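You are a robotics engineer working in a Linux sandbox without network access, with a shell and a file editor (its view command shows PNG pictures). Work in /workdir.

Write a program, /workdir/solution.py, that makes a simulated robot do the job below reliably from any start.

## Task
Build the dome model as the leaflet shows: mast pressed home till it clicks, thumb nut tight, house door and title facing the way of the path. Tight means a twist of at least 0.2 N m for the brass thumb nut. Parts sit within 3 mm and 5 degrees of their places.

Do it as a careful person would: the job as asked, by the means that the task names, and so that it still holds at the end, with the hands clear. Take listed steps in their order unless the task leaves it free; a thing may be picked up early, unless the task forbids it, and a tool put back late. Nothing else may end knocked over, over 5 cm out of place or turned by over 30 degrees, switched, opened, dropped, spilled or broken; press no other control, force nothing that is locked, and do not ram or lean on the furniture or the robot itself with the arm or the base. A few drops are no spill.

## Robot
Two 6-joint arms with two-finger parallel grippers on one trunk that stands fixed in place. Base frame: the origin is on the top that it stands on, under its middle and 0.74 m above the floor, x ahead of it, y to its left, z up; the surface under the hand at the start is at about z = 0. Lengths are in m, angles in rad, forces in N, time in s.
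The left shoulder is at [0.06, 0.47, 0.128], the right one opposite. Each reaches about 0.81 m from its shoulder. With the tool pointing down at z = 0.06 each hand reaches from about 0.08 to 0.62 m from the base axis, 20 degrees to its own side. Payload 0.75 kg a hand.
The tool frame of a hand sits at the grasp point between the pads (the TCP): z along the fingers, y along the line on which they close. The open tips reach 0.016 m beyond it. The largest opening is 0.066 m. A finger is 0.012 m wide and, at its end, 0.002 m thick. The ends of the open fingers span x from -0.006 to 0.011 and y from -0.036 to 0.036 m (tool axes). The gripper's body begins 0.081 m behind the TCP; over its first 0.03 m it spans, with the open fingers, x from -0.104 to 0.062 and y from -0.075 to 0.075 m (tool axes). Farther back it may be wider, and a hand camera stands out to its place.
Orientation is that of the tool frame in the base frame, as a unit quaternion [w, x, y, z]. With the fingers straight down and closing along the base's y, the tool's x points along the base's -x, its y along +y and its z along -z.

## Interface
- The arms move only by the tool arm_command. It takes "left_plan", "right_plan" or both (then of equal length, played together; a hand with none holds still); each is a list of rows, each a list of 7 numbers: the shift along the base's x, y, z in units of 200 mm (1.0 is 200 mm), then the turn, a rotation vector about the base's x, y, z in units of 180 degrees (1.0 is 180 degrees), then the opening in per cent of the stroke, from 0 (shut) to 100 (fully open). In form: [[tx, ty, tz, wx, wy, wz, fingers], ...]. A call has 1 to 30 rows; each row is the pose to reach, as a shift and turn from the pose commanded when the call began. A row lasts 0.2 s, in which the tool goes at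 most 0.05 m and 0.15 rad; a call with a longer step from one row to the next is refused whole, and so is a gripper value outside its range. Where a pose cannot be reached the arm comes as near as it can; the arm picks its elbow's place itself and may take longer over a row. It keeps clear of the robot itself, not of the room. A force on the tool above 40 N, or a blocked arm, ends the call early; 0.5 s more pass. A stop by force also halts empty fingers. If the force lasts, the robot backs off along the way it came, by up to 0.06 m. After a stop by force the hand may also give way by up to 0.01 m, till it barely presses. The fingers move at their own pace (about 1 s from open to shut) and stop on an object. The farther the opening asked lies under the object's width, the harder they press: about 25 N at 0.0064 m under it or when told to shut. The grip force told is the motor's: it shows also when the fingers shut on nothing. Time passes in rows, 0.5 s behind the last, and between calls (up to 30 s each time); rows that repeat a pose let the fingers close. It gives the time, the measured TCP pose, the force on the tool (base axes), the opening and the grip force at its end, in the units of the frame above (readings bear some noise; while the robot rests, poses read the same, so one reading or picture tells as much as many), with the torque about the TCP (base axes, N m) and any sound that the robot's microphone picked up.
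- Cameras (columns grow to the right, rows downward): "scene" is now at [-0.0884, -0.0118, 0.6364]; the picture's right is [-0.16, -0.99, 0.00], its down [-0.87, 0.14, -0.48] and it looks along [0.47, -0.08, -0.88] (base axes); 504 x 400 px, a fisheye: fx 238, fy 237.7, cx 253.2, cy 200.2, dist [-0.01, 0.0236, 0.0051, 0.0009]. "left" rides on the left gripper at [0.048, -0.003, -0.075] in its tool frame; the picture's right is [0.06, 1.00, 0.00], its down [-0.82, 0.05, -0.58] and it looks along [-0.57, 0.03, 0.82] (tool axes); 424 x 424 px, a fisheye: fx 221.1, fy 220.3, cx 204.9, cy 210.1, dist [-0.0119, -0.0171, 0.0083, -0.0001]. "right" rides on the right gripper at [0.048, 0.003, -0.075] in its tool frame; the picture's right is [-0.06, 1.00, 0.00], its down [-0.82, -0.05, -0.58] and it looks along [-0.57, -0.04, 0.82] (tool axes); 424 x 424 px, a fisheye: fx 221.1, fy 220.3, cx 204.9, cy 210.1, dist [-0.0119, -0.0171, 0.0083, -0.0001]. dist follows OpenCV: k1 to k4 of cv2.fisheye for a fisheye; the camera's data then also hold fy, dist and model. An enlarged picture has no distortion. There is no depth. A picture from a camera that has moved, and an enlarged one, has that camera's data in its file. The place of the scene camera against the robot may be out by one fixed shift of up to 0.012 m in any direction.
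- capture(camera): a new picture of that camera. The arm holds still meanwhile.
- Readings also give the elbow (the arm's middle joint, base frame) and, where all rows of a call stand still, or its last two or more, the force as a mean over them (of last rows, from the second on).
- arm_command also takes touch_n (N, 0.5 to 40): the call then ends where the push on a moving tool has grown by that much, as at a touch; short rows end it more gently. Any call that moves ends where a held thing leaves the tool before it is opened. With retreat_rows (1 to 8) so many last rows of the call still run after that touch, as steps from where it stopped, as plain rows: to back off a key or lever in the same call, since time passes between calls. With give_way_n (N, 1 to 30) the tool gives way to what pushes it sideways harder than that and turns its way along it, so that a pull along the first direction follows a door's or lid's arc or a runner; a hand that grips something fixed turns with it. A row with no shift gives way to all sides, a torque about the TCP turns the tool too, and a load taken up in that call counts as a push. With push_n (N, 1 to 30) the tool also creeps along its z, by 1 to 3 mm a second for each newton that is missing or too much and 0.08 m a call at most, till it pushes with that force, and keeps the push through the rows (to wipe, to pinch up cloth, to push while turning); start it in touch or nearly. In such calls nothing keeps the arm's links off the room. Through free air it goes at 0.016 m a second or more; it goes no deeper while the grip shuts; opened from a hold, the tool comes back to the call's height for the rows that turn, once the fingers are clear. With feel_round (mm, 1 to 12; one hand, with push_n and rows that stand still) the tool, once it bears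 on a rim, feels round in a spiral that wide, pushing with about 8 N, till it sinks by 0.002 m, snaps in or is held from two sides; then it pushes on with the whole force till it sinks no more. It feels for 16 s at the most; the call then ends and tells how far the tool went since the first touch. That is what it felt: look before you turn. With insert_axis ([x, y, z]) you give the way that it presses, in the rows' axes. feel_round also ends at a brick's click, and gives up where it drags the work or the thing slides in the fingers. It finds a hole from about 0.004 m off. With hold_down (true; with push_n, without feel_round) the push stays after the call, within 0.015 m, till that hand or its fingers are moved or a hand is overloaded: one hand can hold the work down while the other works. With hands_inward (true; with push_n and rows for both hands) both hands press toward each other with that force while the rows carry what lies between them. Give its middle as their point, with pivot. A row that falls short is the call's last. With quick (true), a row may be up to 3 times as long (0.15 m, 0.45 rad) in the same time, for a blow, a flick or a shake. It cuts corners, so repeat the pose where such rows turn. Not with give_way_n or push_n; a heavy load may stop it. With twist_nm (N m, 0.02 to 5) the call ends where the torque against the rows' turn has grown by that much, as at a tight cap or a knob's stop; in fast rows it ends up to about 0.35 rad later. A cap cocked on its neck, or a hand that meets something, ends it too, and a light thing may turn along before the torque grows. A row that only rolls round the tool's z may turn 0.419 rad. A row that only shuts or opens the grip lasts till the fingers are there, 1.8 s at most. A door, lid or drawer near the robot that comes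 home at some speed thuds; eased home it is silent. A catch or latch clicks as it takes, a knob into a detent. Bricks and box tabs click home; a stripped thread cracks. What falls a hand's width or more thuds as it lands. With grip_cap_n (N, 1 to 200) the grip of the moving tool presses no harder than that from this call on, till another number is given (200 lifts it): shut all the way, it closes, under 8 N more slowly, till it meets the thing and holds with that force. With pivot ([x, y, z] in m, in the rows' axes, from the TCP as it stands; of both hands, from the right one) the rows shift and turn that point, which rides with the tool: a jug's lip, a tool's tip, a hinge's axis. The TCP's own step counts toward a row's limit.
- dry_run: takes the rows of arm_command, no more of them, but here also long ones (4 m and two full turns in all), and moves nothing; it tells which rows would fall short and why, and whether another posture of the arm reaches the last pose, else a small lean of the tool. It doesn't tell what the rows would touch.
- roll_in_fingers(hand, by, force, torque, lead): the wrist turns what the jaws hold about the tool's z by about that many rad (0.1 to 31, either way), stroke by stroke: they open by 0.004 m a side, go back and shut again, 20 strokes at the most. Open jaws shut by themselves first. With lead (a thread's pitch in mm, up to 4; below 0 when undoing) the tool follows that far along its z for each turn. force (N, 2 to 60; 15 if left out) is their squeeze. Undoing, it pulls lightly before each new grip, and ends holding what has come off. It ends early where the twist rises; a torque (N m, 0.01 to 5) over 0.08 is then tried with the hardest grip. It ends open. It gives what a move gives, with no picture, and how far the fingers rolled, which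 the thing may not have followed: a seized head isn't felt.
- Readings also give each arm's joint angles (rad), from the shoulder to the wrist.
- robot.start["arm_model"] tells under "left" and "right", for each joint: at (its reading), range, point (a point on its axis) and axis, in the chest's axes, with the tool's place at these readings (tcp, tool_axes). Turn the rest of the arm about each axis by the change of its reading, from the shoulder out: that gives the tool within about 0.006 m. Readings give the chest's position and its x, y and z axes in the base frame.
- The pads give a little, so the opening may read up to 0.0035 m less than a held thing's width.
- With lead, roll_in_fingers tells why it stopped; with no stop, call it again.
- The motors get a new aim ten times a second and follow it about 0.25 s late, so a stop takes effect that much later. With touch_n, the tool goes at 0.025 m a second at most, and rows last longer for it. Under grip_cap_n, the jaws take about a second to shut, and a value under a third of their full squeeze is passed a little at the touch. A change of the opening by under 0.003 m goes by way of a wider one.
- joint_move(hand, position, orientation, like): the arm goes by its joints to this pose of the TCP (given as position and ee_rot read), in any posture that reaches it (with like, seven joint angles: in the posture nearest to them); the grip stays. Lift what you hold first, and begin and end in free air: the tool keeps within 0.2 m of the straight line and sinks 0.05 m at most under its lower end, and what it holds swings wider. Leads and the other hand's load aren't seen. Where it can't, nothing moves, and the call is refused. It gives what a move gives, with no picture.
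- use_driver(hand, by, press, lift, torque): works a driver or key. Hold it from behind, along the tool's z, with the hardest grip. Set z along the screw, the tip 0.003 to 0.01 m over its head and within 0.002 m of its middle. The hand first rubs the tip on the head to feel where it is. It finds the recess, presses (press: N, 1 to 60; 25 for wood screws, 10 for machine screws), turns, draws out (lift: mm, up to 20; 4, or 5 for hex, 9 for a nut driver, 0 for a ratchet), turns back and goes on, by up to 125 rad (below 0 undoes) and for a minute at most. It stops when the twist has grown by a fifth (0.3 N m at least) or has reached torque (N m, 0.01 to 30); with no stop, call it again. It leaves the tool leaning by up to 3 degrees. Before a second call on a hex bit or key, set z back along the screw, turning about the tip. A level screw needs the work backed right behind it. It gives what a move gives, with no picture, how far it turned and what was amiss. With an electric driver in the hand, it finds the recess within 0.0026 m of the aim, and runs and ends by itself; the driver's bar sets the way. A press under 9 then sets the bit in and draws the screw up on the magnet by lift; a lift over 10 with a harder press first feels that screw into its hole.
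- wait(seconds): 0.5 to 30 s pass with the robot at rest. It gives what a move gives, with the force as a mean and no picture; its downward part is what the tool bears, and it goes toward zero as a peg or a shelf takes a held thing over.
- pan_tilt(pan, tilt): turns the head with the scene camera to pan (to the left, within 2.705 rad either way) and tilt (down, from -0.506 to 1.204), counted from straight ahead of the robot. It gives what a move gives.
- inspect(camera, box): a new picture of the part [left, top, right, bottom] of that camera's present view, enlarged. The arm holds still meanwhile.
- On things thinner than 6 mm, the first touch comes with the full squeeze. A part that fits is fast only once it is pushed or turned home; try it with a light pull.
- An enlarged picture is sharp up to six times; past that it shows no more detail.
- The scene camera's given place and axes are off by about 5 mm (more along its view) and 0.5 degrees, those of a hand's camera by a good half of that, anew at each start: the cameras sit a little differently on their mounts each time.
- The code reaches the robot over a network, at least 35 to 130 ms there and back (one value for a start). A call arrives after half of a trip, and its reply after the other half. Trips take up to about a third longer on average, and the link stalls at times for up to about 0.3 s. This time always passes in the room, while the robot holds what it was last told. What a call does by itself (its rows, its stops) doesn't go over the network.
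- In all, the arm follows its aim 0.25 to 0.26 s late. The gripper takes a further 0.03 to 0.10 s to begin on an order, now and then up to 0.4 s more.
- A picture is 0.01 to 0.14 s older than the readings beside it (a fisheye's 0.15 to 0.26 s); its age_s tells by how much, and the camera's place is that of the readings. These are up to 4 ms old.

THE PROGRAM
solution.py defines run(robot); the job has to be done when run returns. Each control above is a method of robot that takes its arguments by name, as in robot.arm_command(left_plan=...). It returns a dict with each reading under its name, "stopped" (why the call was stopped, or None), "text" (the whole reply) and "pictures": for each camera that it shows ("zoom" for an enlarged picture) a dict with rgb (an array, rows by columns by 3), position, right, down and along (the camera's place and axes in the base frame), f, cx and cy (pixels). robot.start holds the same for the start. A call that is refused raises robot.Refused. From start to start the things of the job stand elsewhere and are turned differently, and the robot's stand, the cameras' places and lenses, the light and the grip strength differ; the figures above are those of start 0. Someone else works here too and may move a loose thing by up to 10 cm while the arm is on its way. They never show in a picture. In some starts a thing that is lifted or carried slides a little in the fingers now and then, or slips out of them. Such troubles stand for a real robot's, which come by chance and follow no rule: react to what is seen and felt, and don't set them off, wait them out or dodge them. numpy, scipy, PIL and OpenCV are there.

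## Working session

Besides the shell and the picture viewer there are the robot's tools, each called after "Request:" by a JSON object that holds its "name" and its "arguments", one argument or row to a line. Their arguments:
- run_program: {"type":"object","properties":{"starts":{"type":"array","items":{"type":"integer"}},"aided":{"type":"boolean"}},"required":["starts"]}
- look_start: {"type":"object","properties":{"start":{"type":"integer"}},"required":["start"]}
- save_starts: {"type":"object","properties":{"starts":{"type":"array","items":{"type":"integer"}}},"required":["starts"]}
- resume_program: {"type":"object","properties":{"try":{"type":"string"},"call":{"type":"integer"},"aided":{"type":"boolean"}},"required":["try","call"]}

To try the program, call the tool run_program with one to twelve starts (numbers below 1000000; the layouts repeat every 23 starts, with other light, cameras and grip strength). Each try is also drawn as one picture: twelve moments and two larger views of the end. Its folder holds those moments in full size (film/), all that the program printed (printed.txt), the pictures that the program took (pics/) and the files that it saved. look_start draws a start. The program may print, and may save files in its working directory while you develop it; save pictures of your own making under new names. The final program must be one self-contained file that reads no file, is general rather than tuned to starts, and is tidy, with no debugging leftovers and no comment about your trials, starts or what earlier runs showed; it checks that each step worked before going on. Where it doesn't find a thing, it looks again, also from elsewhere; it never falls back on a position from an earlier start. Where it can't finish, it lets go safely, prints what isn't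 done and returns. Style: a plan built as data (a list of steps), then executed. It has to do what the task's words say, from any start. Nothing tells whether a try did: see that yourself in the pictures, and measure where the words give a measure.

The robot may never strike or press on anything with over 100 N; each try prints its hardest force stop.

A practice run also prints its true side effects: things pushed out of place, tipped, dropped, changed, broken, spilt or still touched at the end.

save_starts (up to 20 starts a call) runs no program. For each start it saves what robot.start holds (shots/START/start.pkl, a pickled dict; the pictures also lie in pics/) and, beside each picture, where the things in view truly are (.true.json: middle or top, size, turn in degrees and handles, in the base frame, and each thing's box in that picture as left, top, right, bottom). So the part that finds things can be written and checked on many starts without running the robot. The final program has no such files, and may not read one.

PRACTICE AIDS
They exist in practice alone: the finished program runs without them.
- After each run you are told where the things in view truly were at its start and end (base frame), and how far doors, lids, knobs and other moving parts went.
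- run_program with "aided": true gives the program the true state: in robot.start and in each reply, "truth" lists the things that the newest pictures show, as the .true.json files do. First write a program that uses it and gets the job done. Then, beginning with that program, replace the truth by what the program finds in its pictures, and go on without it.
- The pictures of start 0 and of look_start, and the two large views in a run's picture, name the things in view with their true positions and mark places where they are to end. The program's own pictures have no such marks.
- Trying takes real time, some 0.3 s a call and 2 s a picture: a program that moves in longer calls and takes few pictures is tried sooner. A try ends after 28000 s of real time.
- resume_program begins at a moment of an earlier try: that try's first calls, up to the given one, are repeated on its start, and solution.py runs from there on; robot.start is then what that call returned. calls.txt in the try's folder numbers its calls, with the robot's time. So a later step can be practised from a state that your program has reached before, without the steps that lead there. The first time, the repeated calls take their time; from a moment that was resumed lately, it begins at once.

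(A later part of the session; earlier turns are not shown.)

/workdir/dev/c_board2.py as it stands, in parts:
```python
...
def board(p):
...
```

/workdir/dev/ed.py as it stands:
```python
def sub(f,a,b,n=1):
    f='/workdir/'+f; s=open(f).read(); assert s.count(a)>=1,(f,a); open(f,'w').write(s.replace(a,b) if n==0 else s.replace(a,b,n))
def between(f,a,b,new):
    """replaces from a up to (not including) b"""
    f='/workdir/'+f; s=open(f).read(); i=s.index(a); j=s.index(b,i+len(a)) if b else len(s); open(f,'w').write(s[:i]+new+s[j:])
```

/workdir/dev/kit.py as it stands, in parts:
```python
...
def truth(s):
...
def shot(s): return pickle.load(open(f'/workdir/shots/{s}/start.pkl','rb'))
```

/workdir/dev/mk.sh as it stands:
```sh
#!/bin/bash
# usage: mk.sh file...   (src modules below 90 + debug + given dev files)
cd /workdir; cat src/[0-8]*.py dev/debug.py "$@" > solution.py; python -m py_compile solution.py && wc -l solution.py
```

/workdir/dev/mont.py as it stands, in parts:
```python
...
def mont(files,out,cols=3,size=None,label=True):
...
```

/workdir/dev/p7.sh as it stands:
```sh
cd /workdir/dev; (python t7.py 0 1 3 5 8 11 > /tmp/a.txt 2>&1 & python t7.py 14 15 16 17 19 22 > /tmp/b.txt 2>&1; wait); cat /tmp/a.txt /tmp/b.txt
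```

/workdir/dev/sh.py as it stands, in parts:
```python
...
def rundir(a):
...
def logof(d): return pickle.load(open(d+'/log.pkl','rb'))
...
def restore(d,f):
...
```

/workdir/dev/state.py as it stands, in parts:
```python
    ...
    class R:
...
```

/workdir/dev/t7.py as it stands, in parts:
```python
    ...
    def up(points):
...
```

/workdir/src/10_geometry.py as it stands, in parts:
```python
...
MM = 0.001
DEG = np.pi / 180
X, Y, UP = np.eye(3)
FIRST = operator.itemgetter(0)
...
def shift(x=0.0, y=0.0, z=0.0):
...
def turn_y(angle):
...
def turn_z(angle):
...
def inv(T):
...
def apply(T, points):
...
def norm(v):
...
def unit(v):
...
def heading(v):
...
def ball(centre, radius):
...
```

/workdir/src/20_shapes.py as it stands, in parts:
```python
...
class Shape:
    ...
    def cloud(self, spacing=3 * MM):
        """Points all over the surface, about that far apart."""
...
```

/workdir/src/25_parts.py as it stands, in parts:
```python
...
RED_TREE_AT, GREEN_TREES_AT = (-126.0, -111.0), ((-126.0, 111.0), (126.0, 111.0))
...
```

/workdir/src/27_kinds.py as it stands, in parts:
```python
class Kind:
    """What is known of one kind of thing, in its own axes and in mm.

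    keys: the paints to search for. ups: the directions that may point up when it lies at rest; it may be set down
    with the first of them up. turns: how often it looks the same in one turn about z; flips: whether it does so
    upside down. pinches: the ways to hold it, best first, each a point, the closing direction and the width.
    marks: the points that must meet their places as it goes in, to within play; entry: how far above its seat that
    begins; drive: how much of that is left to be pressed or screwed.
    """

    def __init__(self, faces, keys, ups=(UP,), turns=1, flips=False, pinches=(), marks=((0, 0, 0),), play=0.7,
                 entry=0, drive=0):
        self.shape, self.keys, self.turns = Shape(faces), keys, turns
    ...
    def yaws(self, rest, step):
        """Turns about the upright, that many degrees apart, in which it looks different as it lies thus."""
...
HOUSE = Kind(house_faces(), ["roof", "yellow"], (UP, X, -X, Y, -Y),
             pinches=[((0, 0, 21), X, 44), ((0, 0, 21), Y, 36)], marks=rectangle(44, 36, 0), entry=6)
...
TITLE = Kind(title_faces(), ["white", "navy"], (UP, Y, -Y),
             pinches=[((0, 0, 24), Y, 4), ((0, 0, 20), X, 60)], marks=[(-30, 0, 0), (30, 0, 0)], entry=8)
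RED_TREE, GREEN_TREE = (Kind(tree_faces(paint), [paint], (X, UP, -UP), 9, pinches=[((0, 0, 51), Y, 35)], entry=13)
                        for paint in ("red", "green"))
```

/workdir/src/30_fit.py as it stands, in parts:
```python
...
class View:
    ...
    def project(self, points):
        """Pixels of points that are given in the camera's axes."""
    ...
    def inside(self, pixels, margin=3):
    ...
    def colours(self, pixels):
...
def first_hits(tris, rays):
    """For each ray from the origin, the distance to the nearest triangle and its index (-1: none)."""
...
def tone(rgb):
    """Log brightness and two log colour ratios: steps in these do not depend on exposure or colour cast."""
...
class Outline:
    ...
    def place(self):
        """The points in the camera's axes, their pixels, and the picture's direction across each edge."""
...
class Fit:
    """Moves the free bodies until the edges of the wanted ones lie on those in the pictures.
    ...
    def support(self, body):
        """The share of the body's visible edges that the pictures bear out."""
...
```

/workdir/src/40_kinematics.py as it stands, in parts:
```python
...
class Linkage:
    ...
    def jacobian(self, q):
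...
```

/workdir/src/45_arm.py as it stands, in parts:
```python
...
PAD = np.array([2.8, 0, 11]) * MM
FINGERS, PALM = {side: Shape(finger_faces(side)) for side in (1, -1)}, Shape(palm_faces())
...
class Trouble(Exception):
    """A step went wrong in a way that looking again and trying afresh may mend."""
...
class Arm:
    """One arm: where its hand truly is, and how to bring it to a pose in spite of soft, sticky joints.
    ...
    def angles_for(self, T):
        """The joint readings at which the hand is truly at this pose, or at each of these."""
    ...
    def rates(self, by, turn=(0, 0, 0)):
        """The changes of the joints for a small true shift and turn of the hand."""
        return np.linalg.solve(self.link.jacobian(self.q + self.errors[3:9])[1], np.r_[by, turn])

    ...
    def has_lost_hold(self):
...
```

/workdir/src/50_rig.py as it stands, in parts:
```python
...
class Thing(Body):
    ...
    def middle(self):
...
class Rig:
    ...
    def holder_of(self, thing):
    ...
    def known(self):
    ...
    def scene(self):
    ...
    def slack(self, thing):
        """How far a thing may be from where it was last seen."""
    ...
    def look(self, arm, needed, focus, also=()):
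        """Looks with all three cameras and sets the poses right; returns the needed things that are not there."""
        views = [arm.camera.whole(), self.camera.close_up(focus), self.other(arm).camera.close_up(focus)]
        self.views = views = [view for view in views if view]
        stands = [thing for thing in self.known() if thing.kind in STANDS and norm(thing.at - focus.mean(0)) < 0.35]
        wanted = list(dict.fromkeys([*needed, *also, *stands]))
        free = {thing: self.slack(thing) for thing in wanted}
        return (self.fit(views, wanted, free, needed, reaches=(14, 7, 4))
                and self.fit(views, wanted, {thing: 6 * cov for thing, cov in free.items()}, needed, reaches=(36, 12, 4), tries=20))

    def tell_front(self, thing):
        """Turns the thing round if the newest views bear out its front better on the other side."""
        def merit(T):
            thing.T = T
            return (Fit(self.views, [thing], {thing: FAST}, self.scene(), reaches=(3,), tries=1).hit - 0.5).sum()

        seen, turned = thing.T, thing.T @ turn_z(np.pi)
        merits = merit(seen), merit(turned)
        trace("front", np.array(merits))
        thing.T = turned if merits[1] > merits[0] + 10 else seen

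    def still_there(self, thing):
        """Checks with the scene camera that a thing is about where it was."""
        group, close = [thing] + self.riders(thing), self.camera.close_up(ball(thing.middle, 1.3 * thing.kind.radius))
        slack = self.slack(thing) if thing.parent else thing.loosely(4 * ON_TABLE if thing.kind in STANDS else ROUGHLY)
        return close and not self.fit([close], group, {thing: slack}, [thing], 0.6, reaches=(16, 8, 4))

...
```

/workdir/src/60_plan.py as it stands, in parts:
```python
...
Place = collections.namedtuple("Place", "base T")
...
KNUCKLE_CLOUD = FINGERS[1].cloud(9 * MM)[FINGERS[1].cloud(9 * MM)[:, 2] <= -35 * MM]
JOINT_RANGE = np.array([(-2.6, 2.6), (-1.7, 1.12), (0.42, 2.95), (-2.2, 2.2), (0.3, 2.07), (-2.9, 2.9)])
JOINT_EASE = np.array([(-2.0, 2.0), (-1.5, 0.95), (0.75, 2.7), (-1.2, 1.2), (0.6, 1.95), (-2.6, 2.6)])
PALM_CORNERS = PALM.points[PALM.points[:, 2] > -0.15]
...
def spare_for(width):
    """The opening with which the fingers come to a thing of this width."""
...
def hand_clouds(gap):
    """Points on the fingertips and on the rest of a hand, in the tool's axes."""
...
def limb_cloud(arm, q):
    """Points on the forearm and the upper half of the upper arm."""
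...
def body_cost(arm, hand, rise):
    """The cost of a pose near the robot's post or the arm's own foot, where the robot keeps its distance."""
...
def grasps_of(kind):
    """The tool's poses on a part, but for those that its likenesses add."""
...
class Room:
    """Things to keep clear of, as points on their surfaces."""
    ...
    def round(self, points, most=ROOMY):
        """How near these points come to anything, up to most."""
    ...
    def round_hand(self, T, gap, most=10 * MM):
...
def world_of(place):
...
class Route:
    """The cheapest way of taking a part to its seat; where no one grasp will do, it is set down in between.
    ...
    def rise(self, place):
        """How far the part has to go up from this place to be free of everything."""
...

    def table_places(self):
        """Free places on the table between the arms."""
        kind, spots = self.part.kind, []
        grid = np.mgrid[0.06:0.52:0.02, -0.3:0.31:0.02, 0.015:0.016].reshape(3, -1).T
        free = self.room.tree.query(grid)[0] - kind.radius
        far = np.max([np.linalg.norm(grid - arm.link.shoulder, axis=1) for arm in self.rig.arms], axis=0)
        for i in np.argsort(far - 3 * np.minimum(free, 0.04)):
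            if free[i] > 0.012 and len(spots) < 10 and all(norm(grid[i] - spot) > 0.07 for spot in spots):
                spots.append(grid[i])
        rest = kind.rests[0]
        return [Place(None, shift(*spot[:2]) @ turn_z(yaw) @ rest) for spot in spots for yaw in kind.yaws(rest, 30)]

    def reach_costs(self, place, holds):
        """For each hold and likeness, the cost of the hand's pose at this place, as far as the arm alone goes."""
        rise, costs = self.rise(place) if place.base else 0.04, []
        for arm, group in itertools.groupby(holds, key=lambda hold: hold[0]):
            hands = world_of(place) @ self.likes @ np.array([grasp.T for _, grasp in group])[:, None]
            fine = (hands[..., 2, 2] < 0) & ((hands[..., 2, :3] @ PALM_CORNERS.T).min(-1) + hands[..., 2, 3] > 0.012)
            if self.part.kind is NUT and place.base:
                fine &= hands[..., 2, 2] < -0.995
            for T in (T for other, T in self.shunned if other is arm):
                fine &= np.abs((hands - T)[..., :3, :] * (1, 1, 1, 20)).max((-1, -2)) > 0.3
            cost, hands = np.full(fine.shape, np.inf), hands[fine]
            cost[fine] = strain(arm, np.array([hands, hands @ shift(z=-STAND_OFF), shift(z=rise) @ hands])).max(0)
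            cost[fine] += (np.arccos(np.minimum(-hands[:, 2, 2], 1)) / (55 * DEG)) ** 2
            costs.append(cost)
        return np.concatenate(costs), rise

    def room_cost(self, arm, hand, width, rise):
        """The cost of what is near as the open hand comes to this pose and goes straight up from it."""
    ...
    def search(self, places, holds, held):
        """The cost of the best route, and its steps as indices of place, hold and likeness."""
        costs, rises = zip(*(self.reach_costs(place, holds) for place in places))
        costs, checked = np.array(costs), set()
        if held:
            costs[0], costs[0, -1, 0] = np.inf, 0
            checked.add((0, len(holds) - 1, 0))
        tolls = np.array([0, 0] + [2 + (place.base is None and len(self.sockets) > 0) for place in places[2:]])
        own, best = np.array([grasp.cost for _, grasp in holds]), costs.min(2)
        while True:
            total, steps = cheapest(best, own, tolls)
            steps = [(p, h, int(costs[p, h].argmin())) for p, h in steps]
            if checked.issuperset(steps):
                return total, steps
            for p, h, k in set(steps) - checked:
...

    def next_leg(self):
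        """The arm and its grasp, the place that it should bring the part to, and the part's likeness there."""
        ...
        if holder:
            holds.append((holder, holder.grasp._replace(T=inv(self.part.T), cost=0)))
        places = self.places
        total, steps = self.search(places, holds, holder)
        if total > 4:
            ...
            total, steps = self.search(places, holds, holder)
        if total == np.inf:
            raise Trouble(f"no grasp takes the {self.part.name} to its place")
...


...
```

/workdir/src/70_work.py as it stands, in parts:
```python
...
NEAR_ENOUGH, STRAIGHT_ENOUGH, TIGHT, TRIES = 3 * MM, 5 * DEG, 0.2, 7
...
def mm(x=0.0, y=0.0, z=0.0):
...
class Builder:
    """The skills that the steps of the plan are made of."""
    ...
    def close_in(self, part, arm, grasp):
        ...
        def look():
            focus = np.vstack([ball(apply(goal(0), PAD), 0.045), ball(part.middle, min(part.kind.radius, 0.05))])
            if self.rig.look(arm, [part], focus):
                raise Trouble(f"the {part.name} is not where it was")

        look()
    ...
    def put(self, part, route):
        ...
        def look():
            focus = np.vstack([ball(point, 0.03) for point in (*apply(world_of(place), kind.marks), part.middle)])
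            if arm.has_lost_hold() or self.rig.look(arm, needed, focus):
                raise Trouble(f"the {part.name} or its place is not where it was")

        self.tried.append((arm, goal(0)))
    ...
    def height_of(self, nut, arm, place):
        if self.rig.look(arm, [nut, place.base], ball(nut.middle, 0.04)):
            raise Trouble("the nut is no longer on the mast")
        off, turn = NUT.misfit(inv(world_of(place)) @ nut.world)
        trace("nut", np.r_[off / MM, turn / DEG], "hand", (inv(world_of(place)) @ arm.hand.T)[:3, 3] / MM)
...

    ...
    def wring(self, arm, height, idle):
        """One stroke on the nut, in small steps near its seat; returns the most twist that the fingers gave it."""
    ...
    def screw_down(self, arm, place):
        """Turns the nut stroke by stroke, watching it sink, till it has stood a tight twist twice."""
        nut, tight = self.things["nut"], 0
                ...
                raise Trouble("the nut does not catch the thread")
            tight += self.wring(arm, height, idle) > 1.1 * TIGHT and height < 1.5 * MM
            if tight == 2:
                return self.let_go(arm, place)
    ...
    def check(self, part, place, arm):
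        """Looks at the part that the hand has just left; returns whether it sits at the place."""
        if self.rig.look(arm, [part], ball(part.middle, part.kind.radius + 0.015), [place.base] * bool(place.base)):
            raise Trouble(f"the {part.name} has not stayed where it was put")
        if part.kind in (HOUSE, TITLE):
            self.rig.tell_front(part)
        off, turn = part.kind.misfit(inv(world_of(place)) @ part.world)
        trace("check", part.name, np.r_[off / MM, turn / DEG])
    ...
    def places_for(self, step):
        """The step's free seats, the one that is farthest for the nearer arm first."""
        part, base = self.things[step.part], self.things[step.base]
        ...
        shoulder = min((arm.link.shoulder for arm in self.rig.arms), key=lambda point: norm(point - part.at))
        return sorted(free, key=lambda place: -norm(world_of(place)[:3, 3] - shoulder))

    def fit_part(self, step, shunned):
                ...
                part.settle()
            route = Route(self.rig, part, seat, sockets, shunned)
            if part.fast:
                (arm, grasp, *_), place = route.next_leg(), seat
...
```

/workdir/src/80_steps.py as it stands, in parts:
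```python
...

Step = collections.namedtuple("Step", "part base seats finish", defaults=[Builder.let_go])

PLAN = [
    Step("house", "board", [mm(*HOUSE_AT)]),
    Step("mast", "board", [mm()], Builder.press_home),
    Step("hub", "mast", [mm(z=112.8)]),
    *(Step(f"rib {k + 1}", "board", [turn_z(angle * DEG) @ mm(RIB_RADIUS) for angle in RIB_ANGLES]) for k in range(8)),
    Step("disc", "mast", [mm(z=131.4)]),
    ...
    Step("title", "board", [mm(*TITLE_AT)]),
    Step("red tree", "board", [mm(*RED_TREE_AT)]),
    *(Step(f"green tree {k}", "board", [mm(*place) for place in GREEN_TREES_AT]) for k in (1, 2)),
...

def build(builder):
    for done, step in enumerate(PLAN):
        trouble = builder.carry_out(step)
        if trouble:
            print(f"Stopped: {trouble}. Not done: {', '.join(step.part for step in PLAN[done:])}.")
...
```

```bash
cd /workdir && dev/mk.sh >/dev/null && cd dev && cat > an16.py <<'E'
from sh import *
np.set_printoptions(precision=2)
def grid(xs,zs,y): return np.array([(x,y,z) for x in xs for z in zs])*MM
PT={'house':(grid((-11,-9,-7,6,9,12),(17,19.5,22),-18.6),grid((-18,-1,18),(12,16,20,24,28),-18.6)),'title':(grid(np.linspace(-24,24,9),(14,17,20,31),-2.1),None)}
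def tones(b,v,T,pts):
    E=inv(v.eye.world); P=apply(E@T,pts); tris=np.concatenate([apply(E@x.world,x.shape.tris) for x in b.rig.scene() if not(x.shape is PALM and norm(x.at-v.eye.at)<.1)])
    px=v.project(P); ok=v.inside(px)&(unit(P)@(E@T)[:3,1]>0.25)&(first_hits(tris,unit(P))[0]>np.linalg.norm(P,axis=1)-1.5*MM)
    return np.median(tone(v.colours(px[ok])),axis=0) if ok.mean()>.5 else None
for a in ('020:0','020:6','020:11','020:13','024'):
  d=rundir(a); L,F,X=logof(d); print(a)
  for f in F:
    w=f['wanted'][0]
    if w not in PT or len(f['ns'])<2: continue
    b,vs=restore(d,f); T=b.things[w].world; out=[]
    for i,v in enumerate(vs):
        for tag,S in (('F',T),('B',T@turn_z(np.pi))):
            x=tones(b,v,S,PT[w][0]); y=tones(b,v,S,PT[w][1]) if w=='house' else 0
            if x is not None and y is not None: out.append(f'{tag}{i} {x[0]:.1f}/{x[2]:.2f}'+(f' w{y[0]:.1f}/{y[2]:.2f}' if w=='house' else ''))
    if out: print(' ',f['ns'][0],w[0],' | '.join(out))
E
python3 an16.py
```

```text
020:0
  28 h F1 3.5/0.05 w4.2/1.10 | F2 3.6/0.06 w4.4/1.12
  32 h F1 3.4/0.04 w4.2/1.09 | F2 3.6/0.08 w4.3/1.11
  49 h B0 4.4/1.09 w4.4/1.08 | F2 3.4/0.21 w4.0/1.27
  53 h B0 4.2/1.03 w4.2/1.05 | F2 3.5/0.19 w4.2/1.23
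  67 h B0 4.0/0.97 w4.0/0.98 | F2 3.2/0.18 w3.9/1.22
  73 h F2 3.3/0.20 w4.0/1.22
020:6
  28 h F1 3.5/0.07 w4.2/1.18 | F2 3.5/0.08 w4.3/1.14
  32 h F1 3.5/0.07 w4.2/1.18 | F2 3.6/0.07 w4.3/1.13
  45 h F1 3.6/0.23 w4.0/1.24
  49 h F1 3.6/0.24 w4.0/1.25
  62 h F1 3.5/0.23 w4.0/1.22
  68 h F1 3.5/0.22 w3.9/1.21
020:11
  29 h F1 4.4/-0.06 w4.4/-0.05
  29 h F1 4.1/-0.05 w4.2/-0.05
  51 h B1 3.4/-0.09 w4.0/0.98
  55 h B1 3.4/-0.09 w4.0/0.97
  72 h B0 4.1/0.26 w4.4/1.07 | F2 3.9/1.20 w3.9/1.20
  76 h B0 4.0/0.24 w4.3/1.03 | F2 4.0/1.19 w4.0/1.19
  93 h B0 3.8/0.19 w4.0/0.93 | F2 3.8/1.14 w3.8/1.16
  99 h F2 3.8/1.16 w3.8/1.16
  103 h B2 3.9/1.15 w3.9/1.14
  107 h B2 3.9/1.14 w3.9/1.15
  125 h F2 3.4/0.17 w4.0/1.18
  129 h F0 4.4/0.24 w4.6/1.04 | F2 3.4/0.20 w4.0/1.20
  141 h F2 3.2/0.20 w3.8/1.17
  147 h F2 3.4/0.21 w3.9/1.15
020:13
  28 h B1 4.4/1.10 w4.5/1.09 | B2 4.4/1.08 w4.4/1.08
  32 h B1 4.5/1.10 w4.4/1.10 | B2 4.4/1.08 w4.4/1.06
  46 h F1 3.7/0.25 w3.9/1.19
  50 h F1 3.7/0.25 w3.9/1.18
  64 h F1 3.6/0.24 w3.8/1.15
  70 h F1 3.6/0.23 w4.0/1.17
024
  399 t F1 3.6/-0.18
  403 t F1 3.6/-0.19
  540 t B2 3.7/-0.25
  544 t B2 3.6/-0.23
  554 t B2 3.5/-0.24
  560 t B1 3.9/-0.19 | B2 3.7/-0.29
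  570 t F1 3.8/-0.24 | F2 3.7/-0.30
  574 t F1 3.7/-0.24 | F2 3.6/-0.29
```

```bash
cd /workdir && cat > /tmp/p3.py <<'E'
import sys; sys.path.insert(0,'/workdir/dev')
from ed import *
between('src/50_rig.py','    def tell_front','    def still_there','''    def tones_on(self, view, T, points):
        """The tones that the view shows at points of a wall which faces toward -y at this pose, if it shows them."""
        to_eye = inv(view.eye.world)
        tris = np.concatenate([apply(to_eye @ body.world, body.shape.tris) for body in self.scene() if body is not view.eye.parent])
        points = apply(to_eye @ T, points)
        pixels, free = view.project(points), first_hits(tris, unit(points))[0] > np.linalg.norm(points, axis=1) - 1.5 * MM
        shown = view.inside(pixels) & free & (unit(points) @ (to_eye @ T)[:3, 1] > 0.25)
        return tone(view.colours(pixels[shown])) if shown.mean() > 0.5 else None

    def is_reversed(self, thing):
        """Whether the newest views show the thing's front where its back should be, or the other way round."""
        (*patches, judge), votes = FRONTS[thing.kind], 0
        for view, (turn, sign) in itertools.product(self.views, ((0, 1), (np.pi, -1))):
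            tones = [self.tones_on(view, thing.world @ turn_z(turn), patch) for patch in patches]
            if all(patch is not None for patch in tones):
                votes += sign * judge(*tones)
        return votes < 0

    def find_in_fingers(self, part):
        """Tries in the newest views whether a held part has swung or slid between the pads."""
        def tried(T):
            part.T = T
            fit = Fit(self.views, [part], {part: self.slack(part)}, self.scene(), (14, 7, 4))
            return fit.support(part) ** 2 * fit.hit.sum(), part.T

        poses = [shift(*PAD + slid * UP) @ turn_y(angle * DEG) @ shift(*-PAD) @ part.T
                 for angle in range(-90, 91, 15) for slid in (0, 8 * MM)]
        part.T = max(map(tried, poses), key=FIRST)[1]

''')
between('src/50_rig.py','        return (self.fit(views, wanted, free, needed, reaches=(14, 7, 4))','    def tones_on','''        missed = (self.fit(views, wanted, free, needed, reaches=(14, 7, 4))
                  and self.fit(views, wanted, {thing: 6 * cov for thing, cov in free.items()}, needed, reaches=(36, 12, 4), tries=20))
        if missed == [arm.held]:
            believed = arm.held.T
            self.find_in_fingers(arm.held)
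            missed = self.fit(views, wanted, free, needed, 0.5, reaches=(14, 7, 4))
            arm.held.T = believed if missed else arm.held.T
        if missed:
            raise Trouble(f"the {missed[0].name} is not where it was")
        if needed[0].kind in FRONTS and self.is_reversed(needed[0]):
            needed[0].T = needed[0].T @ turn_z(np.pi)
            raise Trouble(f"the {needed[0].name} faces the other way")

''')
sub('src/50_rig.py','"""Looks with all three cameras and sets the poses right; returns the needed things that are not there."""','"""Looks with all three cameras and sets the poses right; it is trouble if a needed thing is not there."""')
open('/workdir/src/27_kinds.py','a').write('''

def patch(xs, y, zs):
    return np.array([(x, y, z) for x in xs for z in zs]) * MM


def door_shows(door, wall):
    """1 for a yellow wall with dark openings, -1 for a plain yellow wall, 0 for anything else."""
    door, wall = np.median(door[:, 2]), np.median(wall[:, 2])
    return int(wall > 0.6) * (int(door < 0.45 * wall) - int(door > 0.8 * wall))


def print_shows(ground, letters):
    """1 for bright letters on a blue ground, else 0."""
    return int(np.median(ground[:, 2]) < -0.15 and np.percentile(letters[:, 0], 90) > np.median(ground[:, 0]) + 0.5)


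FRONTS = {HOUSE: (patch((-11, -9, -7, 6, 9, 12), -18.6, (17, 19.5, 22)), patch((-18, -1, 18), -18.6, range(12, 29, 4)), door_shows),
          TITLE: (patch(range(-24, 25, 6), -2.1, (14, 20, 31)), patch(range(-20, 21), -2.1, (24, 26)), print_shows)}
''')
sub('src/27_kinds.py','Y, 35)], entry=13)','Y, 35)], entry=13, drive=5)')
# callers
sub('src/70_work.py','''            if self.rig.look(arm, [part], focus):
                raise Trouble(f"the {part.name} is not where it was")
''','''            self.rig.look(arm, [part], focus)
''')
sub('src/70_work.py','''            if arm.has_lost_hold() or self.rig.look(arm, needed, focus):
                raise Trouble(f"the {part.name} or its place is not where it was")
''','''            if arm.has_lost_hold():
                raise Trouble(f"the {part.name} has slipped from the fingers")
            self.rig.look(arm, needed, focus)
''')
sub('src/70_work.py','''        if self.rig.look(arm, [nut, place.base], ball(nut.middle, 0.04)):
            raise Trouble("the nut is no longer on the mast")
''','''        self.rig.look(arm, [nut, place.base], ball(nut.middle, 0.04))
''')
between('src/70_work.py','        if self.rig.look(arm, [part], ball(part.middle, part.kind.radius + 0.015)','        off, turn = part.kind.misfit','''        self.rig.look(arm, [part], ball(part.middle, part.kind.radius + 0.015), [place.base] * bool(place.base))
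''')
sub('src/70_work.py','tight += self.wring(arm, height, idle) > 1.1 * TIGHT and height < 1.5 * MM\n            if tight == 2:','tight += self.wring(arm, height, idle) > 1.05 * TIGHT and height < 2 * MM\n            if tight == 3:')
sub('src/70_work.py','a tight twist twice','a tight twist three times')
sub('src/60_plan.py','(0.42, 2.95)','(0.6, 2.95)')
sub('src/60_plan.py','(0.75, 2.7)','(0.85, 2.7)')
sub('src/45_arm.py','''        return np.linalg.solve(self.link.jacobian(self.q + self.errors[3:9])[1], np.r_[by, turn])''','''        J = self.link.jacobian(self.q + self.errors[3:9])[1]
        return J.T @ np.linalg.solve(J @ J.T + 2e-5 * np.eye(6), np.r_[by, turn])''')
between('src/60_plan.py','        rest = kind.rests[0]\n','    def reach_costs','''        return [Place(None, shift(*spot[:2]) @ turn_z(yaw) @ rest)
                for rest in kind.rests[:kind.settings] for spot in spots for yaw in kind.yaws(rest, 30)]

''')
E
python3 /tmp/p3.py; cat dev/t6.py
```

```text
from kit import *
class Fake:
    def __init__(s,st): s.start=st
def world(s):
    b=Builder(Fake(shot(s))); T=truth(s); th=b.things
    def P(t,k): return shift(*t['centre'])@turn_z(t['yaw']*DEG)@turn_y(t['tilt']*DEG)@shift(*-k.middle)
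    g=lambda n:[t for t in T if t['name']==n]
    t=g('site board')[0]; b.board.T=shift(*t['centre'])@turn_z(t['yaw']*DEG)
    ribs=g('plywood rib'); c=np.mean([t['centre'] for t in ribs],0); th['rack'].T=shift(c[0],c[1],.009)@turn_z(ribs[0]['yaw']*DEG)@mm(41.5)
    t=g('title plate')[0]; th['holder'].T=shift(*t['centre'][:2],.009)@turn_z(t['yaw']*DEG)@mm(0,60)
    th['leaflet'].T=shift(.53,0,0); th['ring'].T=shift(.42,-.3,0); th['nut'].T=shift(.25,-.33,0)
    for n,k in (('house','model house'),('hub','crown hub'),('disc','clamp disc'),('red tree','red model tree')): th[n].T=P(g(k)[0],th[n].kind)
    for i,t in enumerate((g('green model tree')*2)[:2]): th[f'green tree {i+1}'].T=P(t,GREEN_TREE)@mm(0,0,0)
    for x in th.values(): x.known=True
    return b
SEATS=[('house','board',mm(*HOUSE_AT)),('mast','board',mm()),('hub','mast',mm(z=112.8))]+[(f'rib {k+1}','board',turn_z(a*DEG)@mm(RIB_RADIUS)) for k,a in enumerate(RIB_ANGLES)]+[('disc','mast',mm(z=131.4)),('nut','mast',mm(z=141)),('ring','board',mm(z=100.4)),('title','board',mm(*TITLE_AT)),('red tree','board',mm(*RED_TREE_AT)),('green tree 1','board',mm(*GREEN_TREES_AT[0])),('green tree 2','board',mm(*GREEN_TREES_AT[1]))]
if __name__=='__main__':
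  import kit; last=[]
  kit.trace=lambda *a:last.append(a)
  for s in map(int,sys.argv[1:]):
    b=world(s); rig=b.rig; out=f'{s}:'
    socks=sorted([x[2] for x in SEATS[3:11]],key=lambda T:-norm((b.board.world@T)[:3,3]-rig.arms[0].link.shoulder))
    for n,base,seat in SEATS:
        t0=time.time(); part=b.things[n]; base=b.things[base]; so=[]
        if part.kind is RIB: seat=socks.pop(0); so=[Place(b.board,T) for T in socks]
        try:
            Route(rig,part,Place(base,seat),so).next_leg(); a=last[-1]
            if a[2]>2 or len(a[3])>2: out+=f' {n}:{a[2]:.1f}'+''.join(f'{x[1]}{x[3]}'+('@%d '%x[0])*(x[0]>1 and i%2) for i,x in enumerate(a[3]))
        except Trouble as e: out+=f' !!{n}'
        part.parent,part.T=base,seat; out+=f'[{time.time()-t0:.0f}]'*(time.time()-t0>5)
    print(out,flush=True)
```

```bash
cd /workdir && cat > /tmp/p4.py <<'E'
import sys; sys.path.insert(0,'/workdir/dev')
from ed import *
sub('src/60_plan.py','''                for rest in kind.rests[:kind.settings] for spot in spots''','''                for rest in rests for spot in spots''')
sub('src/60_plan.py','''    def table_places(self):
        """Free places on the table between the arms."""''','''    def table_places(self, rests):
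        """Free places on the table between the arms, for these ways of resting."""''')
between('src/60_plan.py','        places = self.places\n        total','        if total == np.inf','''        places, rests = self.places, self.part.kind.rests
        total, steps = self.search(places, holds, holder)
        for too_dear, sockets, ways in ((4, self.sockets, rests[:1]), (9, [], rests[1:])):
            if total > too_dear:
                places = places + sockets + self.table_places(ways)
                total, steps = self.search(places, holds, holder)
''')
sub('src/60_plan.py','[2 + (place.base is None and len(self.sockets) > 0) for place in places[2:]]','[2 + (place.base is None) for place in places[2:]]')
sub('src/27_kinds.py','''ups: the directions that may point up when it lies at rest; it may be set down
    with the first of them up. turns''','''ups: the directions that may point up when it lies at rest, the steadiest
    first. turns''')
sub('src/70_work.py','''            route = Route(self.rig, part, seat, sockets, shunned)
''','''            back = [self.came_from[part]] if self.rig.holder_of(part) else []
            route = Route(self.rig, part, seat, sockets + back, shunned)
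''')
sub('src/70_work.py','''        return sorted(free, key=lambda place: -norm(world_of(place)[:3, 3] - shoulder))''','''        return sorted(free, key=lambda place: -norm(world_of(place)[:3, 3] - shoulder))''')
between('src/80_steps.py','    Step("red tree"',']\n\n\ndef build','''    *(Step(f"green tree {k}", "board", [mm(*place) for place in GREEN_TREES_AT], waits=[mm(*RED_TREE_AT)]) for k in (1, 2)),
    Step("red tree", "board", [mm(*RED_TREE_AT)]),
''')
E
python3 /tmp/p4.py; git diff 2>/dev/null | head -1; cat dev/p7.sh; cat dev/t7.py
```

```text
cd /workdir/dev; (python t7.py 0 1 3 5 8 11 > /tmp/a.txt 2>&1 & python t7.py 14 15 16 17 19 22 > /tmp/b.txt 2>&1; wait); cat /tmp/a.txt /tmp/b.txt
from sh import *
import kit
def setup(s):
    d=rundir(f'16:{s}'); L=logof(d)[0]; st=pickle.load(open(d+'/start.pkl','rb')); b=Builder(Fake(st)); rig=b.rig
    pics=[(x[2],pic(d,x[0])) for x in L if x[1] in('capture','inspect')]
    for x in L:
        if 'left_position' in x[3]:
            for a in rig.arms: a.read(x[3])
    whole=View(pics[0][1],rig.camera.eye); tiles=[View(p,rig.camera.eye) for k,p in pics[1:13]]; gains=[exposure(whole,t) for t in tiles]
    def up(points):
        px=whole.pixels(points); m=(px.min(0)+px.max(0))/2
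        if not whole.inside(m,10): return None
        half=np.clip(np.ptp(px,axis=0).max()/2,42,130); m=np.clip(m,half,whole.size-half)
        r=whole.rays(m+half*np.array([(-1,-1),(1,-1),(1,1),(-1,1),(0,1),(0,-1),(1,0),(-1,0)])); fl=r[:,:2]/np.maximum(r[:,2:],.3); f=504/np.ptp(fl,axis=0).max(); c=-fl.min(0)*f
        v=View(dict(rgb=np.zeros((504,504,3),np.uint8),f=f,cx=c[0],cy=c[1]),whole.eye); rays=v.rays(np.stack(np.meshgrid(np.arange(504.),np.arange(504.)),-1))
        im=cv2.remap(whole.rgb,whole.project(rays).astype(np.float32),None,cv2.INTER_CUBIC).astype(float)
        for t,g in sorted(zip(tiles,gains),key=lambda t:-norm(t[0].pixels(points).mean(0)-t[0].size/2)):
            q=t.project(rays); ok=t.inside(q,2)
            if ok.any(): im[ok]=(cv2.remap(t.rgb,q.astype(np.float32),None,cv2.INTER_CUBIC)*g)[ok]
        return View(dict(rgb=np.clip(im,0,255).astype(np.uint8),f=f,cx=c[0],cy=c[1]),whole.eye)
    rig.camera.close_up=up
    return b,whole,[View(p,a.camera.eye) for (k,p),a in zip(pics[13:],rig.arms)]
if __name__=='__main__':
  for s in map(int,sys.argv[1:]):
    log=[]; kit.trace=lambda *a:log.append(a); kit.trace_fit=lambda rig,fit,*a:log.append([round(fit.support(x),2) for x in fit.wanted])
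    b,v,hands=setup(s); rig=b.rig; t0=time.time()
    rig.find(b.board,rig.camera,v,spread(15,15,1,6)); rig.true_up_scene(b.board); T=truth(s); tb=[t for t in T if t['name']=='site board'][0]
    off=b.board.at-tb['centre']; out=f'{s} yaw {wrap(heading(b.board.T[:,0])/DEG-tb["yaw"],360):.0f}'
    for th in rig.things[1:]:
        if th.parent is None:
            n=len(log); ok=rig.find(th,rig.camera,v); x=b.things['title'] if th is b.holder else b.things['rib 4'] if th is b.rack else th
            d=min(norm(x.middle-off-t['centre']) for t in T)*1000
            best=' '.join(l[5] for l in log[n:])
            if not ok or len(log)-n>1 or (d>12 and th.name not in('leaflet','ring','nut')): out+=f' | {th.name} {"ok" if ok else "NO"} n{len(log)-n} d{d:.0f} {best}'
    stands=[t for t in rig.known() if t.kind in STANDS]
    for a,h in zip(rig.arms,hands):
        rig.true_up_camera(a); rig.fit([h],stands,{},[b.board],reaches=(44,16,6,3),tries=40); out+=f' {log[-1]}'
    print(out,f'{time.time()-t0:.0f}s',flush=True)
```

```bash
cd /workdir && cat > /tmp/p5.py <<'E'
import sys; sys.path.insert(0,'/workdir/dev')
from ed import *
between('src/80_steps.py','    *(Step(f"green tree {k}"',']\n\n\ndef build','''    Step("red tree", "board", [mm(*RED_TREE_AT)], waits=[mm(*place) for place in GREEN_TREES_AT]),
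    *(Step(f"green tree {k}", "board", [mm(*place) for place in GREEN_TREES_AT]) for k in (1, 2)),
''')
sub('src/80_steps.py','Step = collections.namedtuple("Step", "part base seats finish", defaults=[Builder.let_go])','''# seats: where on its base the part may end; waits: other sockets in which it may stand on its way there.
Step = collections.namedtuple("Step", "part base seats finish waits", defaults=[Builder.let_go, ()])''')
sub('src/70_work.py','''        return sorted(free, key=lambda place: -norm(world_of(place)[:3, 3] - shoulder))''','''        return sorted(free, key=lambda place: -norm(world_of(place)[:3, 3] - shoulder)) + [Place(base, T) for T in step.waits]''')
sub('src/70_work.py','''"""The step's free seats, the one that is farthest for the nearer arm first."""''','''"""The step's free seats, the one that is farthest for the nearer arm first, and its waiting places."""''')
E
python3 /tmp/p5.py; dev/mk.sh; cat > dev/t6.py <<'E'
from kit import *
class Fake:
    def __init__(s,st): s.start=st
def world(s):
    b=Builder(Fake(shot(s))); T=truth(s); th=b.things
    def P(t,k): return shift(*t['centre'])@turn_z(t['yaw']*DEG)@turn_y(t['tilt']*DEG)@shift(*-k.middle)
    g=lambda n:[t for t in T if t['name']==n]
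    t=g('site board')[0]; b.board.T=shift(*t['centre'][:2],.02)@turn_z(t['yaw']*DEG)
    ribs=g('plywood rib'); c=np.mean([t['centre'] for t in ribs],0); th['rack'].T=shift(c[0],c[1],.009)@turn_z(ribs[0]['yaw']*DEG)@mm(41.5)
    t=g('title plate')[0]; th['holder'].T=shift(*t['centre'][:2],.009)@turn_z(t['yaw']*DEG)@mm(0,60)
    th['leaflet'].T=shift(.53,0,0); th['ring'].T=shift(.42,-.3,0); th['nut'].T=shift(.25,-.33,0)
    for n,k in (('house','model house'),('hub','crown hub'),('disc','clamp disc'),('red tree','red model tree')): th[n].T=P(g(k)[0],th[n].kind)
    for i,t in enumerate((g('green model tree')*2)[:2]): th[f'green tree {i+1}'].T=P(t,GREEN_TREE)@mm(0,0,0)
    for x in th.values(): x.known=True
    return b
def barred(arm,poses):
    out=[]
    for T in poses:
        t,k=(apply(T,x) for x in hand_clouds(.04)); r=lambda P,c:np.linalg.norm((P-c)[:,:2],axis=1).min()
        out.append(bool(r(t,arm.link.shoulder)<.105 or r(k[k[:,2]<.25],arm.link.shoulder)<.09 if (k[:,2]<.25).any() else 0) or r(k,0)<.03)
    barred.n+=1; return out
Arm.barred=barred
if __name__=='__main__':
  import kit; last=[]
  kit.trace=lambda *a:last.append(a)
  for s in map(int,sys.argv[1:]):
    b=world(s); rig=b.rig; out=f'{s}:'
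    for step in PLAN:
        t0=time.time(); n=step.part; part=b.things[n]; seat,*so=b.places_for(step); barred.n=0
        try:
            Route(rig,part,seat,so).next_leg(); a=last[-1]
            if a[2]>2.5 or len(a[3])>2: out+=f' {n.replace("green tree ","g").replace(" tree","")}:{a[2]:.1f}'+''.join(f'{x[1]}{x[3]}'+(('@%d '%x[0] if x[0]>=2+len(so) else '@s '))*(x[0]>1 and i%2) for i,x in enumerate(a[3]))
        except Trouble as e: out+=f' !!{n}'
        part.parent,part.T=seat; out+=f'[{time.time()-t0:.0f}s]'*(time.time()-t0>8)+f'[{barred.n}q]'*(barred.n>60)
    print(out,flush=True)
E
cd dev; nproc; (python t6.py 0 1 2 3 4 5 6 7 8 9 10 11 > /tmp/a.txt 2>&1 & python t6.py 12 13 14 15 16 17 18 19 20 21 22 > /tmp/b.txt 2>&1; wait); cat /tmp/a.txt /tmp/b.txt
```

```text
1983 solution.py
2
0: title:3.4l10l10@24 l10l10 g1:3.0l30l30@s r0r0
1: rib 2:2.8l10l10@s r0r0 rib 4:2.5r60r60 rib 5:2.5l10l10@s r0r0[100q] title:4.7l10l10@56 l10l10 g1:5.9l45l45@27 r45r45 g2:5.9l45l45@26 r45r45
2: rib 3:2.3l0l0@s r0r0 rib 4:2.4l0l0@s r10r10[106q] title:3.2l10l10@83 l10l10
3: nut:5.5r20r20@5 l0l0[90q] title:3.6l20l20@11 r20r20 g1:7.2l45l48@121 r30r60
4: nut:4.4r0r0@2 l0l0[177q] !!title
5: !!nut title:3.5l0l0@28 r10r10
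6: !!nut title:3.3l10l10@5 r10r10 g1:7.6l45l45@141 r10r10[79q]
7: !!nut title:3.7l20l20@9 r20r20
8:[72q] nut:5.4r20r20@6 l0l0 title:7.5l10l10@108 r20r20 !!green tree 1
9: nut:5.7r20r20@5 l0l0[102q] title:3.2l10l10@47 l10l10 g1:8.0l25l15@44 r25r75
10:[86q] nut:4.9r20r20@5 l0l0[72q] title:3.3l10l10@62 l10l10 g1:2.0l0l0@s r0r0
11: rib 3:2.4l10l10@s r0r0 rib 4:2.5l10l10@s r10r10 rib 5:3.1r60r60[108q] g1:4.6l45l45@s r0r0 g2:2.6l45l45
12: rib 3:2.2l0l0@s r0r0 rib 4:2.4l0l0@s r10r10 rib 5:2.2l0l0@s r0r0 title:3.6l10l10@60 r20r20 g1:6.1l45l45@47 r30r60
13: rib 2:2.3l10l10@s r0r0 rib 3:2.2l10l10@s r0r0 rib 4:2.4l10l10@s r10r10 rib 5:3.4r60r60[90q] title:3.5l10l10@25 r20r20
14: nut:6.3r20r20@5 l0l0[98q]
15: nut:5.5r20r20@5 l0l0[94q] title:3.8l10l10@60 r20r20 g1:8.3l45l48@119 r30r60
16: !!nut title:3.5l10l10@60 r20r20 g1:5.8l36l30@91 r45r45 g2:5.4l36l60@137 l0l0
17:[94q] nut:4.9r20r20@6 l0l0[90q] title:4.3l20l20@25 r10r10
18: !!nut title:3.5l10l10@25 r20r20 g1:6.3l60l30@59 r30r60
19: !!nut title:3.3l10l10@107 l10l10 g1:2.2l10l10@s r10r10
20: rib 2:2.4l10l10@s r10r10 rib 3:2.3l10l10@s r0r0 rib 4:3.1l10l10@s r10r10 rib 5:3.8r60r60 !!nut title:3.3l0l0@28 r10r10 g1:5.9l45l45@58 r45r45
21:[110q] title:4.0l10l10@37 r30r30 g1:4.0l0l0@s r30r30
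22: rib 4:2.5l0l0@s r10r10[120q] !!title g1:3.9l0l0@s r30r30
```

```bash
cd /workdir/dev && cat > an17.py <<'E'
from t6 import *
for s in range(23):
    b=world(s); rig=b.rig; c=b.board.at; L=rig.arms[0].link
    d=[norm((c-a.link.shoulder)[:2]) for a in rig.arms]
    print(s,(c[:2]*1000).round(),round(heading(b.board.T[:,0])/DEG),'d',(np.array(d)*1000).round(),'sh',(L.shoulder*1000).round(),(rig.arms[1].link.shoulder*1000).round())
print(norm(L.points[2]-L.shoulder),norm(L.points[4]-L.points[2]),L.wrist)
E
python3 an17.py
```

```text
0 [285. -21.] -173 d [ 540.  502.] sh [  60.  470.  128.] [  60. -470.  128.]
1 [ 235. -112.] -177 d [ 608.  398.] sh [  60.  470.  128.] [  60. -470.  128.]
2 [284. -35.] 176 d [ 553.  489.] sh [  60.  470.  128.] [  60. -470.  128.]
3 [ 234.   13.] -95 d [ 489.  513.] sh [  60.  470.  128.] [  60. -470.  128.]
4 [ 325.   59.] 9 d [ 489.  592.] sh [  60.  470.  128.] [  60. -470.  128.]
5 [ 321.   22.] -1 d [ 518.  557.] sh [  60.  470.  128.] [  60. -470.  128.]
6 [ 350.   16.] -84 d [ 539.  566.] sh [  60.  470.  128.] [  60. -470.  128.]
7 [ 268.    3.] -90 d [ 511.  517.] sh [  60.  470.  128.] [  60. -470.  128.]
8 [ 234.   56.] -96 d [ 449.  554.] sh [  60.  470.  128.] [  60. -470.  128.]
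9 [ 267.   10.] -178 d [ 504.  523.] sh [  60.  470.  128.] [  60. -470.  128.]
10 [ 249.   25.] 169 d [ 483.  530.] sh [  60.  470.  128.] [  60. -470.  128.]
11 [320. -76.] 176 d [ 605.  472.] sh [  60.  470.  128.] [  60. -470.  128.]
12 [313. -52.] -98 d [ 580.  489.] sh [  60.  470.  128.] [  60. -470.  128.]
13 [297. -57.] -90 d [ 578.  476.] sh [  60.  470.  128.] [  60. -470.  128.]
14 [ 258.    6.] -169 d [ 504.  516.] sh [  60.  470.  128.] [  60. -470.  128.]
15 [ 239.   15.] -93 d [ 489.  517.] sh [  60.  470.  128.] [  60. -470.  128.]
16 [ 330.    9.] -87 d [ 534.  550.] sh [  60.  470.  128.] [  60. -470.  128.]
17 [ 262.   24.] -3 d [ 490.  534.] sh [  60.  470.  128.] [  60. -470.  128.]
18 [299.  -1.] -90 d [ 528.  526.] sh [  60.  470.  128.] [  60. -470.  128.]
19 [ 354.   45.] -180 d [ 517.  593.] sh [  60.  470.  128.] [  60. -470.  128.]
20 [345. -49.] -88 d [ 592.  508.] sh [  60.  470.  128.] [  60. -470.  128.]
21 [216. -27.] -90 d [ 521.  470.] sh [  60.  470.  128.] [  60. -470.  128.]
22 [243. -41.] -93 d [ 543.  466.] sh [  60.  470.  128.] [  60. -470.  128.]
0.3058909773102998 0.3000820004416583 [ 0.   0.  -0.2]
```

```bash
cd /workdir/dev && cat > an18.py <<'E'
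from t6 import *
barred.n=0
for s in map(int,sys.argv[2:]):
    b=world(s); rig=b.rig
    for step in PLAN:
        part=b.things[step.part]; seat,*so=b.places_for(step)
        if step.part==sys.argv[1]: break
        part.parent,part.T=seat
    r=Route(rig,part,seat,so); G=grasps_of(part.kind); print('start',s,part.middle.round(3),round(heading(part.world[:,0])/DEG))
    for a in rig.arms:
      for g in G:
        row=[]
        for p in r.places:
            H=world_of(p)@g.T; rise=r.rise(p); c=r.reach_costs(p,[(a,g)])[0][0,0]
            if c==np.inf:
                q=a.angles_for(H); bad=np.flatnonzero(~((q>JOINT_RANGE[:,0])&(q<JOINT_RANGE[:,1]))); row.append('J'+''.join(map(str,bad)) if len(bad)<4 else 'far')
            else:
                rc=r.room_cost(a,H,g.width,rise); row.append(f'{c:.1f}+{rc:.1f}' if rc<9 else 'body' if body_cost(a,H,rise)>9 else 'room')
        if any('+' in x for x in row): print(' ',a.side[0],round(g.width*1000),'cam',(-g.T[:3,0]).round(1),'z',g.T[:3,2].round(1),row)
E
python3 an18.py title 0 4 22
```

```text
start 0 [ 0.2   0.34  0.03] -90
  l 4 cam [-1. -0. -0.] z [ 0.  0. -1.] ['0.1+1.0', 'room']
  l 4 cam [ 1.  -0.  -0.2] z [-0.2  0.  -1. ] ['room', '0.1+0.0']
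  l 4 cam [-1.  -0.   0.2] z [-0.2  0.  -1. ] ['room', '0.1+0.6']
  l 4 cam [ 1.  -0.   0.2] z [ 0.2  0.  -1. ] ['0.1+0.1', 'room']
  l 4 cam [-1.  -0.  -0.2] z [ 0.2  0.  -1. ] ['0.1+1.5', 'room']
  l 4 cam [ 0.9 -0.  -0.3] z [-0.3  0.  -0.9] ['room', '0.2+0.0']
  l 4 cam [-0.9 -0.   0.3] z [-0.3  0.  -0.9] ['room', '0.2+0.0']
  l 4 cam [ 0.9 -0.  -0.5] z [-0.5  0.  -0.9] ['room', '0.3+2.5']
  l 60 cam [-0.   1.   0.2] z [ 0.   0.2 -1. ] ['room', '0.0+0.2']
  l 60 cam [-0.   0.9  0.3] z [ 0.   0.3 -0.9] ['body', '0.2+0.2']
  l 60 cam [-0.   0.9  0.5] z [ 0.   0.5 -0.9] ['body', '4.1+0.0']
  r 4 cam [ 1.  -0.  -0.2] z [-0.2  0.  -1. ] ['far', '0.2+0.0']
  r 4 cam [-1.  -0.   0.2] z [-0.2  0.  -1. ] ['far', '0.2+0.6']
  r 4 cam [ 0.9 -0.  -0.3] z [-0.3  0.  -0.9] ['far', '0.2+0.0']
  r 4 cam [-0.9 -0.   0.3] z [-0.3  0.  -0.9] ['far', '0.2+0.0']
start 4 [ 0.21  0.42  0.03] -89
  r 60 cam [-0.  -1.  -0.2] z [ 0.   0.2 -1. ] ['far', '0.2+0.1']
  r 60 cam [-0.   1.   0.2] z [ 0.   0.2 -1. ] ['far', '0.1+0.2']
  r 60 cam [-0.  -0.9 -0.3] z [ 0.   0.3 -0.9] ['far', '0.2+0.2']
  r 60 cam [-0.   0.9  0.3] z [ 0.   0.3 -0.9] ['far', '0.2+0.2']
  r 60 cam [-0.  -0.9 -0.5] z [ 0.   0.5 -0.9] ['far', '0.4+0.0']
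  r 60 cam [-0.   0.9  0.5] z [ 0.   0.5 -0.9] ['far', '0.3+0.0']
  r 60 cam [-0.  -0.7 -0.7] z [ 0.   0.7 -0.7] ['far', '0.7+0.0']
  r 60 cam [-0.   0.7  0.7] z [ 0.   0.7 -0.7] ['far', '0.7+0.0']
  r 60 cam [-0.   0.5  0.9] z [ 0.   0.9 -0.5] ['far', '1.3+0.0']
start 22 [ 0.15  0.34  0.03] -90
  r 4 cam [-1.  -0.   0.2] z [-0.2  0.  -1. ] ['far', '0.0+0.6']
  r 4 cam [-0.9 -0.   0.3] z [-0.3  0.  -0.9] ['far', '0.3+0.0']
  r 4 cam [-0.9 -0.   0.5] z [-0.5  0.  -0.9] ['far', '6.1+0.0']
  r 60 cam [-0. -1. -0.] z [ 0.  0. -1.] ['far', '0.1+0.5']
  r 60 cam [-0.  -1.  -0.2] z [ 0.   0.2 -1. ] ['far', '0.1+0.1']
  r 60 cam [-0.   1.   0.2] z [ 0.   0.2 -1. ] ['far', '0.1+0.2']
  r 60 cam [-0.  -0.9 -0.3] z [ 0.   0.3 -0.9] ['far', '0.2+0.2']
  r 60 cam [-0.   0.9  0.3] z [ 0.   0.3 -0.9] ['far', '0.2+0.2']
  r 60 cam [-0.  -0.9 -0.5] z [ 0.   0.5 -0.9] ['far', '0.3+0.0']
  r 60 cam [-0.   0.9  0.5] z [ 0.   0.5 -0.9] ['far', '0.4+0.0']
  r 60 cam [-0.  -0.7 -0.7] z [ 0.   0.7 -0.7] ['far', '0.7+0.0']
  r 60 cam [-0.   0.7  0.7] z [ 0.   0.7 -0.7] ['far', '0.8+0.0']
  r 60 cam [-0.   0.5  0.9] z [ 0.   0.9 -0.5] ['far', '1.3+0.0']
```

```bash
cd /workdir/dev && cat > an19.py <<'E'
from t6 import *
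barred.n=0
for s in map(int,sys.argv[2:]):
    b=world(s); rig=b.rig
    for step in PLAN:
        part=b.things[step.part]; seat,*so=b.places_for(step)
        if step.part==sys.argv[1]: break
        part.parent,part.T=seat
    r=Route(rig,part,seat,so); G=grasps_of(part.kind); print('start',s,part.middle.round(3),round(heading(part.world[:,0])/DEG))
    rooms={t.name:Room([apply(t.world,t.shape.cloud())],False) for t in rig.known() if t is not part}; rooms['stand']=Room([rig.stand.shape.cloud(8*MM)],False)
    a=rig.arms[0]; out=[]
    for g in G:
        p=r.places[0]; H=world_of(p)@g.T; rise=r.rise(p); c=r.reach_costs(p,[(a,g)])[0][0,0]
        if H[2,2]>-.6: continue
        if c==np.inf:
            q=a.angles_for(H); why='J'+''.join(map(str,np.flatnonzero(~((q>JOINT_RANGE[:,0])&(q<JOINT_RANGE[:,1])))))
        else:
            d={k:min(R.round_hand(T,spare_for(g.width)) for T in (H,H@shift(z=-.03),shift(z=.02)@H)) for k,R in rooms.items()}; k=min(d,key=d.get)
            why=f'{k.replace("green tree ","g")}:{d[k]*1000:.0f}'+'B'*(body_cost(a,H,rise)>9)+'L'*(r.room.round(limb_cloud(a,a.angles_for(H)))<.0165)
        out.append(f'{round(g.width*1000)}z({H[0,2]:.1f},{H[1,2]:.1f}){why}')
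    print(' '.join(out))
E
python3 an19.py title 0 4 22; python3 - <<'E'
from kit import *
mont([np.array(Image.open(f'/workdir/shots/{s}/pics/000_scene.png').convert('RGB'))[130:370,0:240] for s in (0,4,22,8)],'/workdir/v/a.png',4,400)
E
```

```text
start 0 [ 0.2   0.34  0.03] -90Traceback (most recent call last):
  File "/workdir/dev/an19.py", line 19, in <module>
    why=f'{k.replace("green tree ","g")}:{d[k]*1000:.0f}'+'B'*(body_cost(a,H,rise)>9)+'L'*(r.room.round(limb_cloud(a,a.angles_for(H)))<.0165)
                                                          ~~~^^~~~~~~~~~~~~~~~~~~~~~~
TypeError: can't multiply sequence by non-int of type 'numpy.bool'
```

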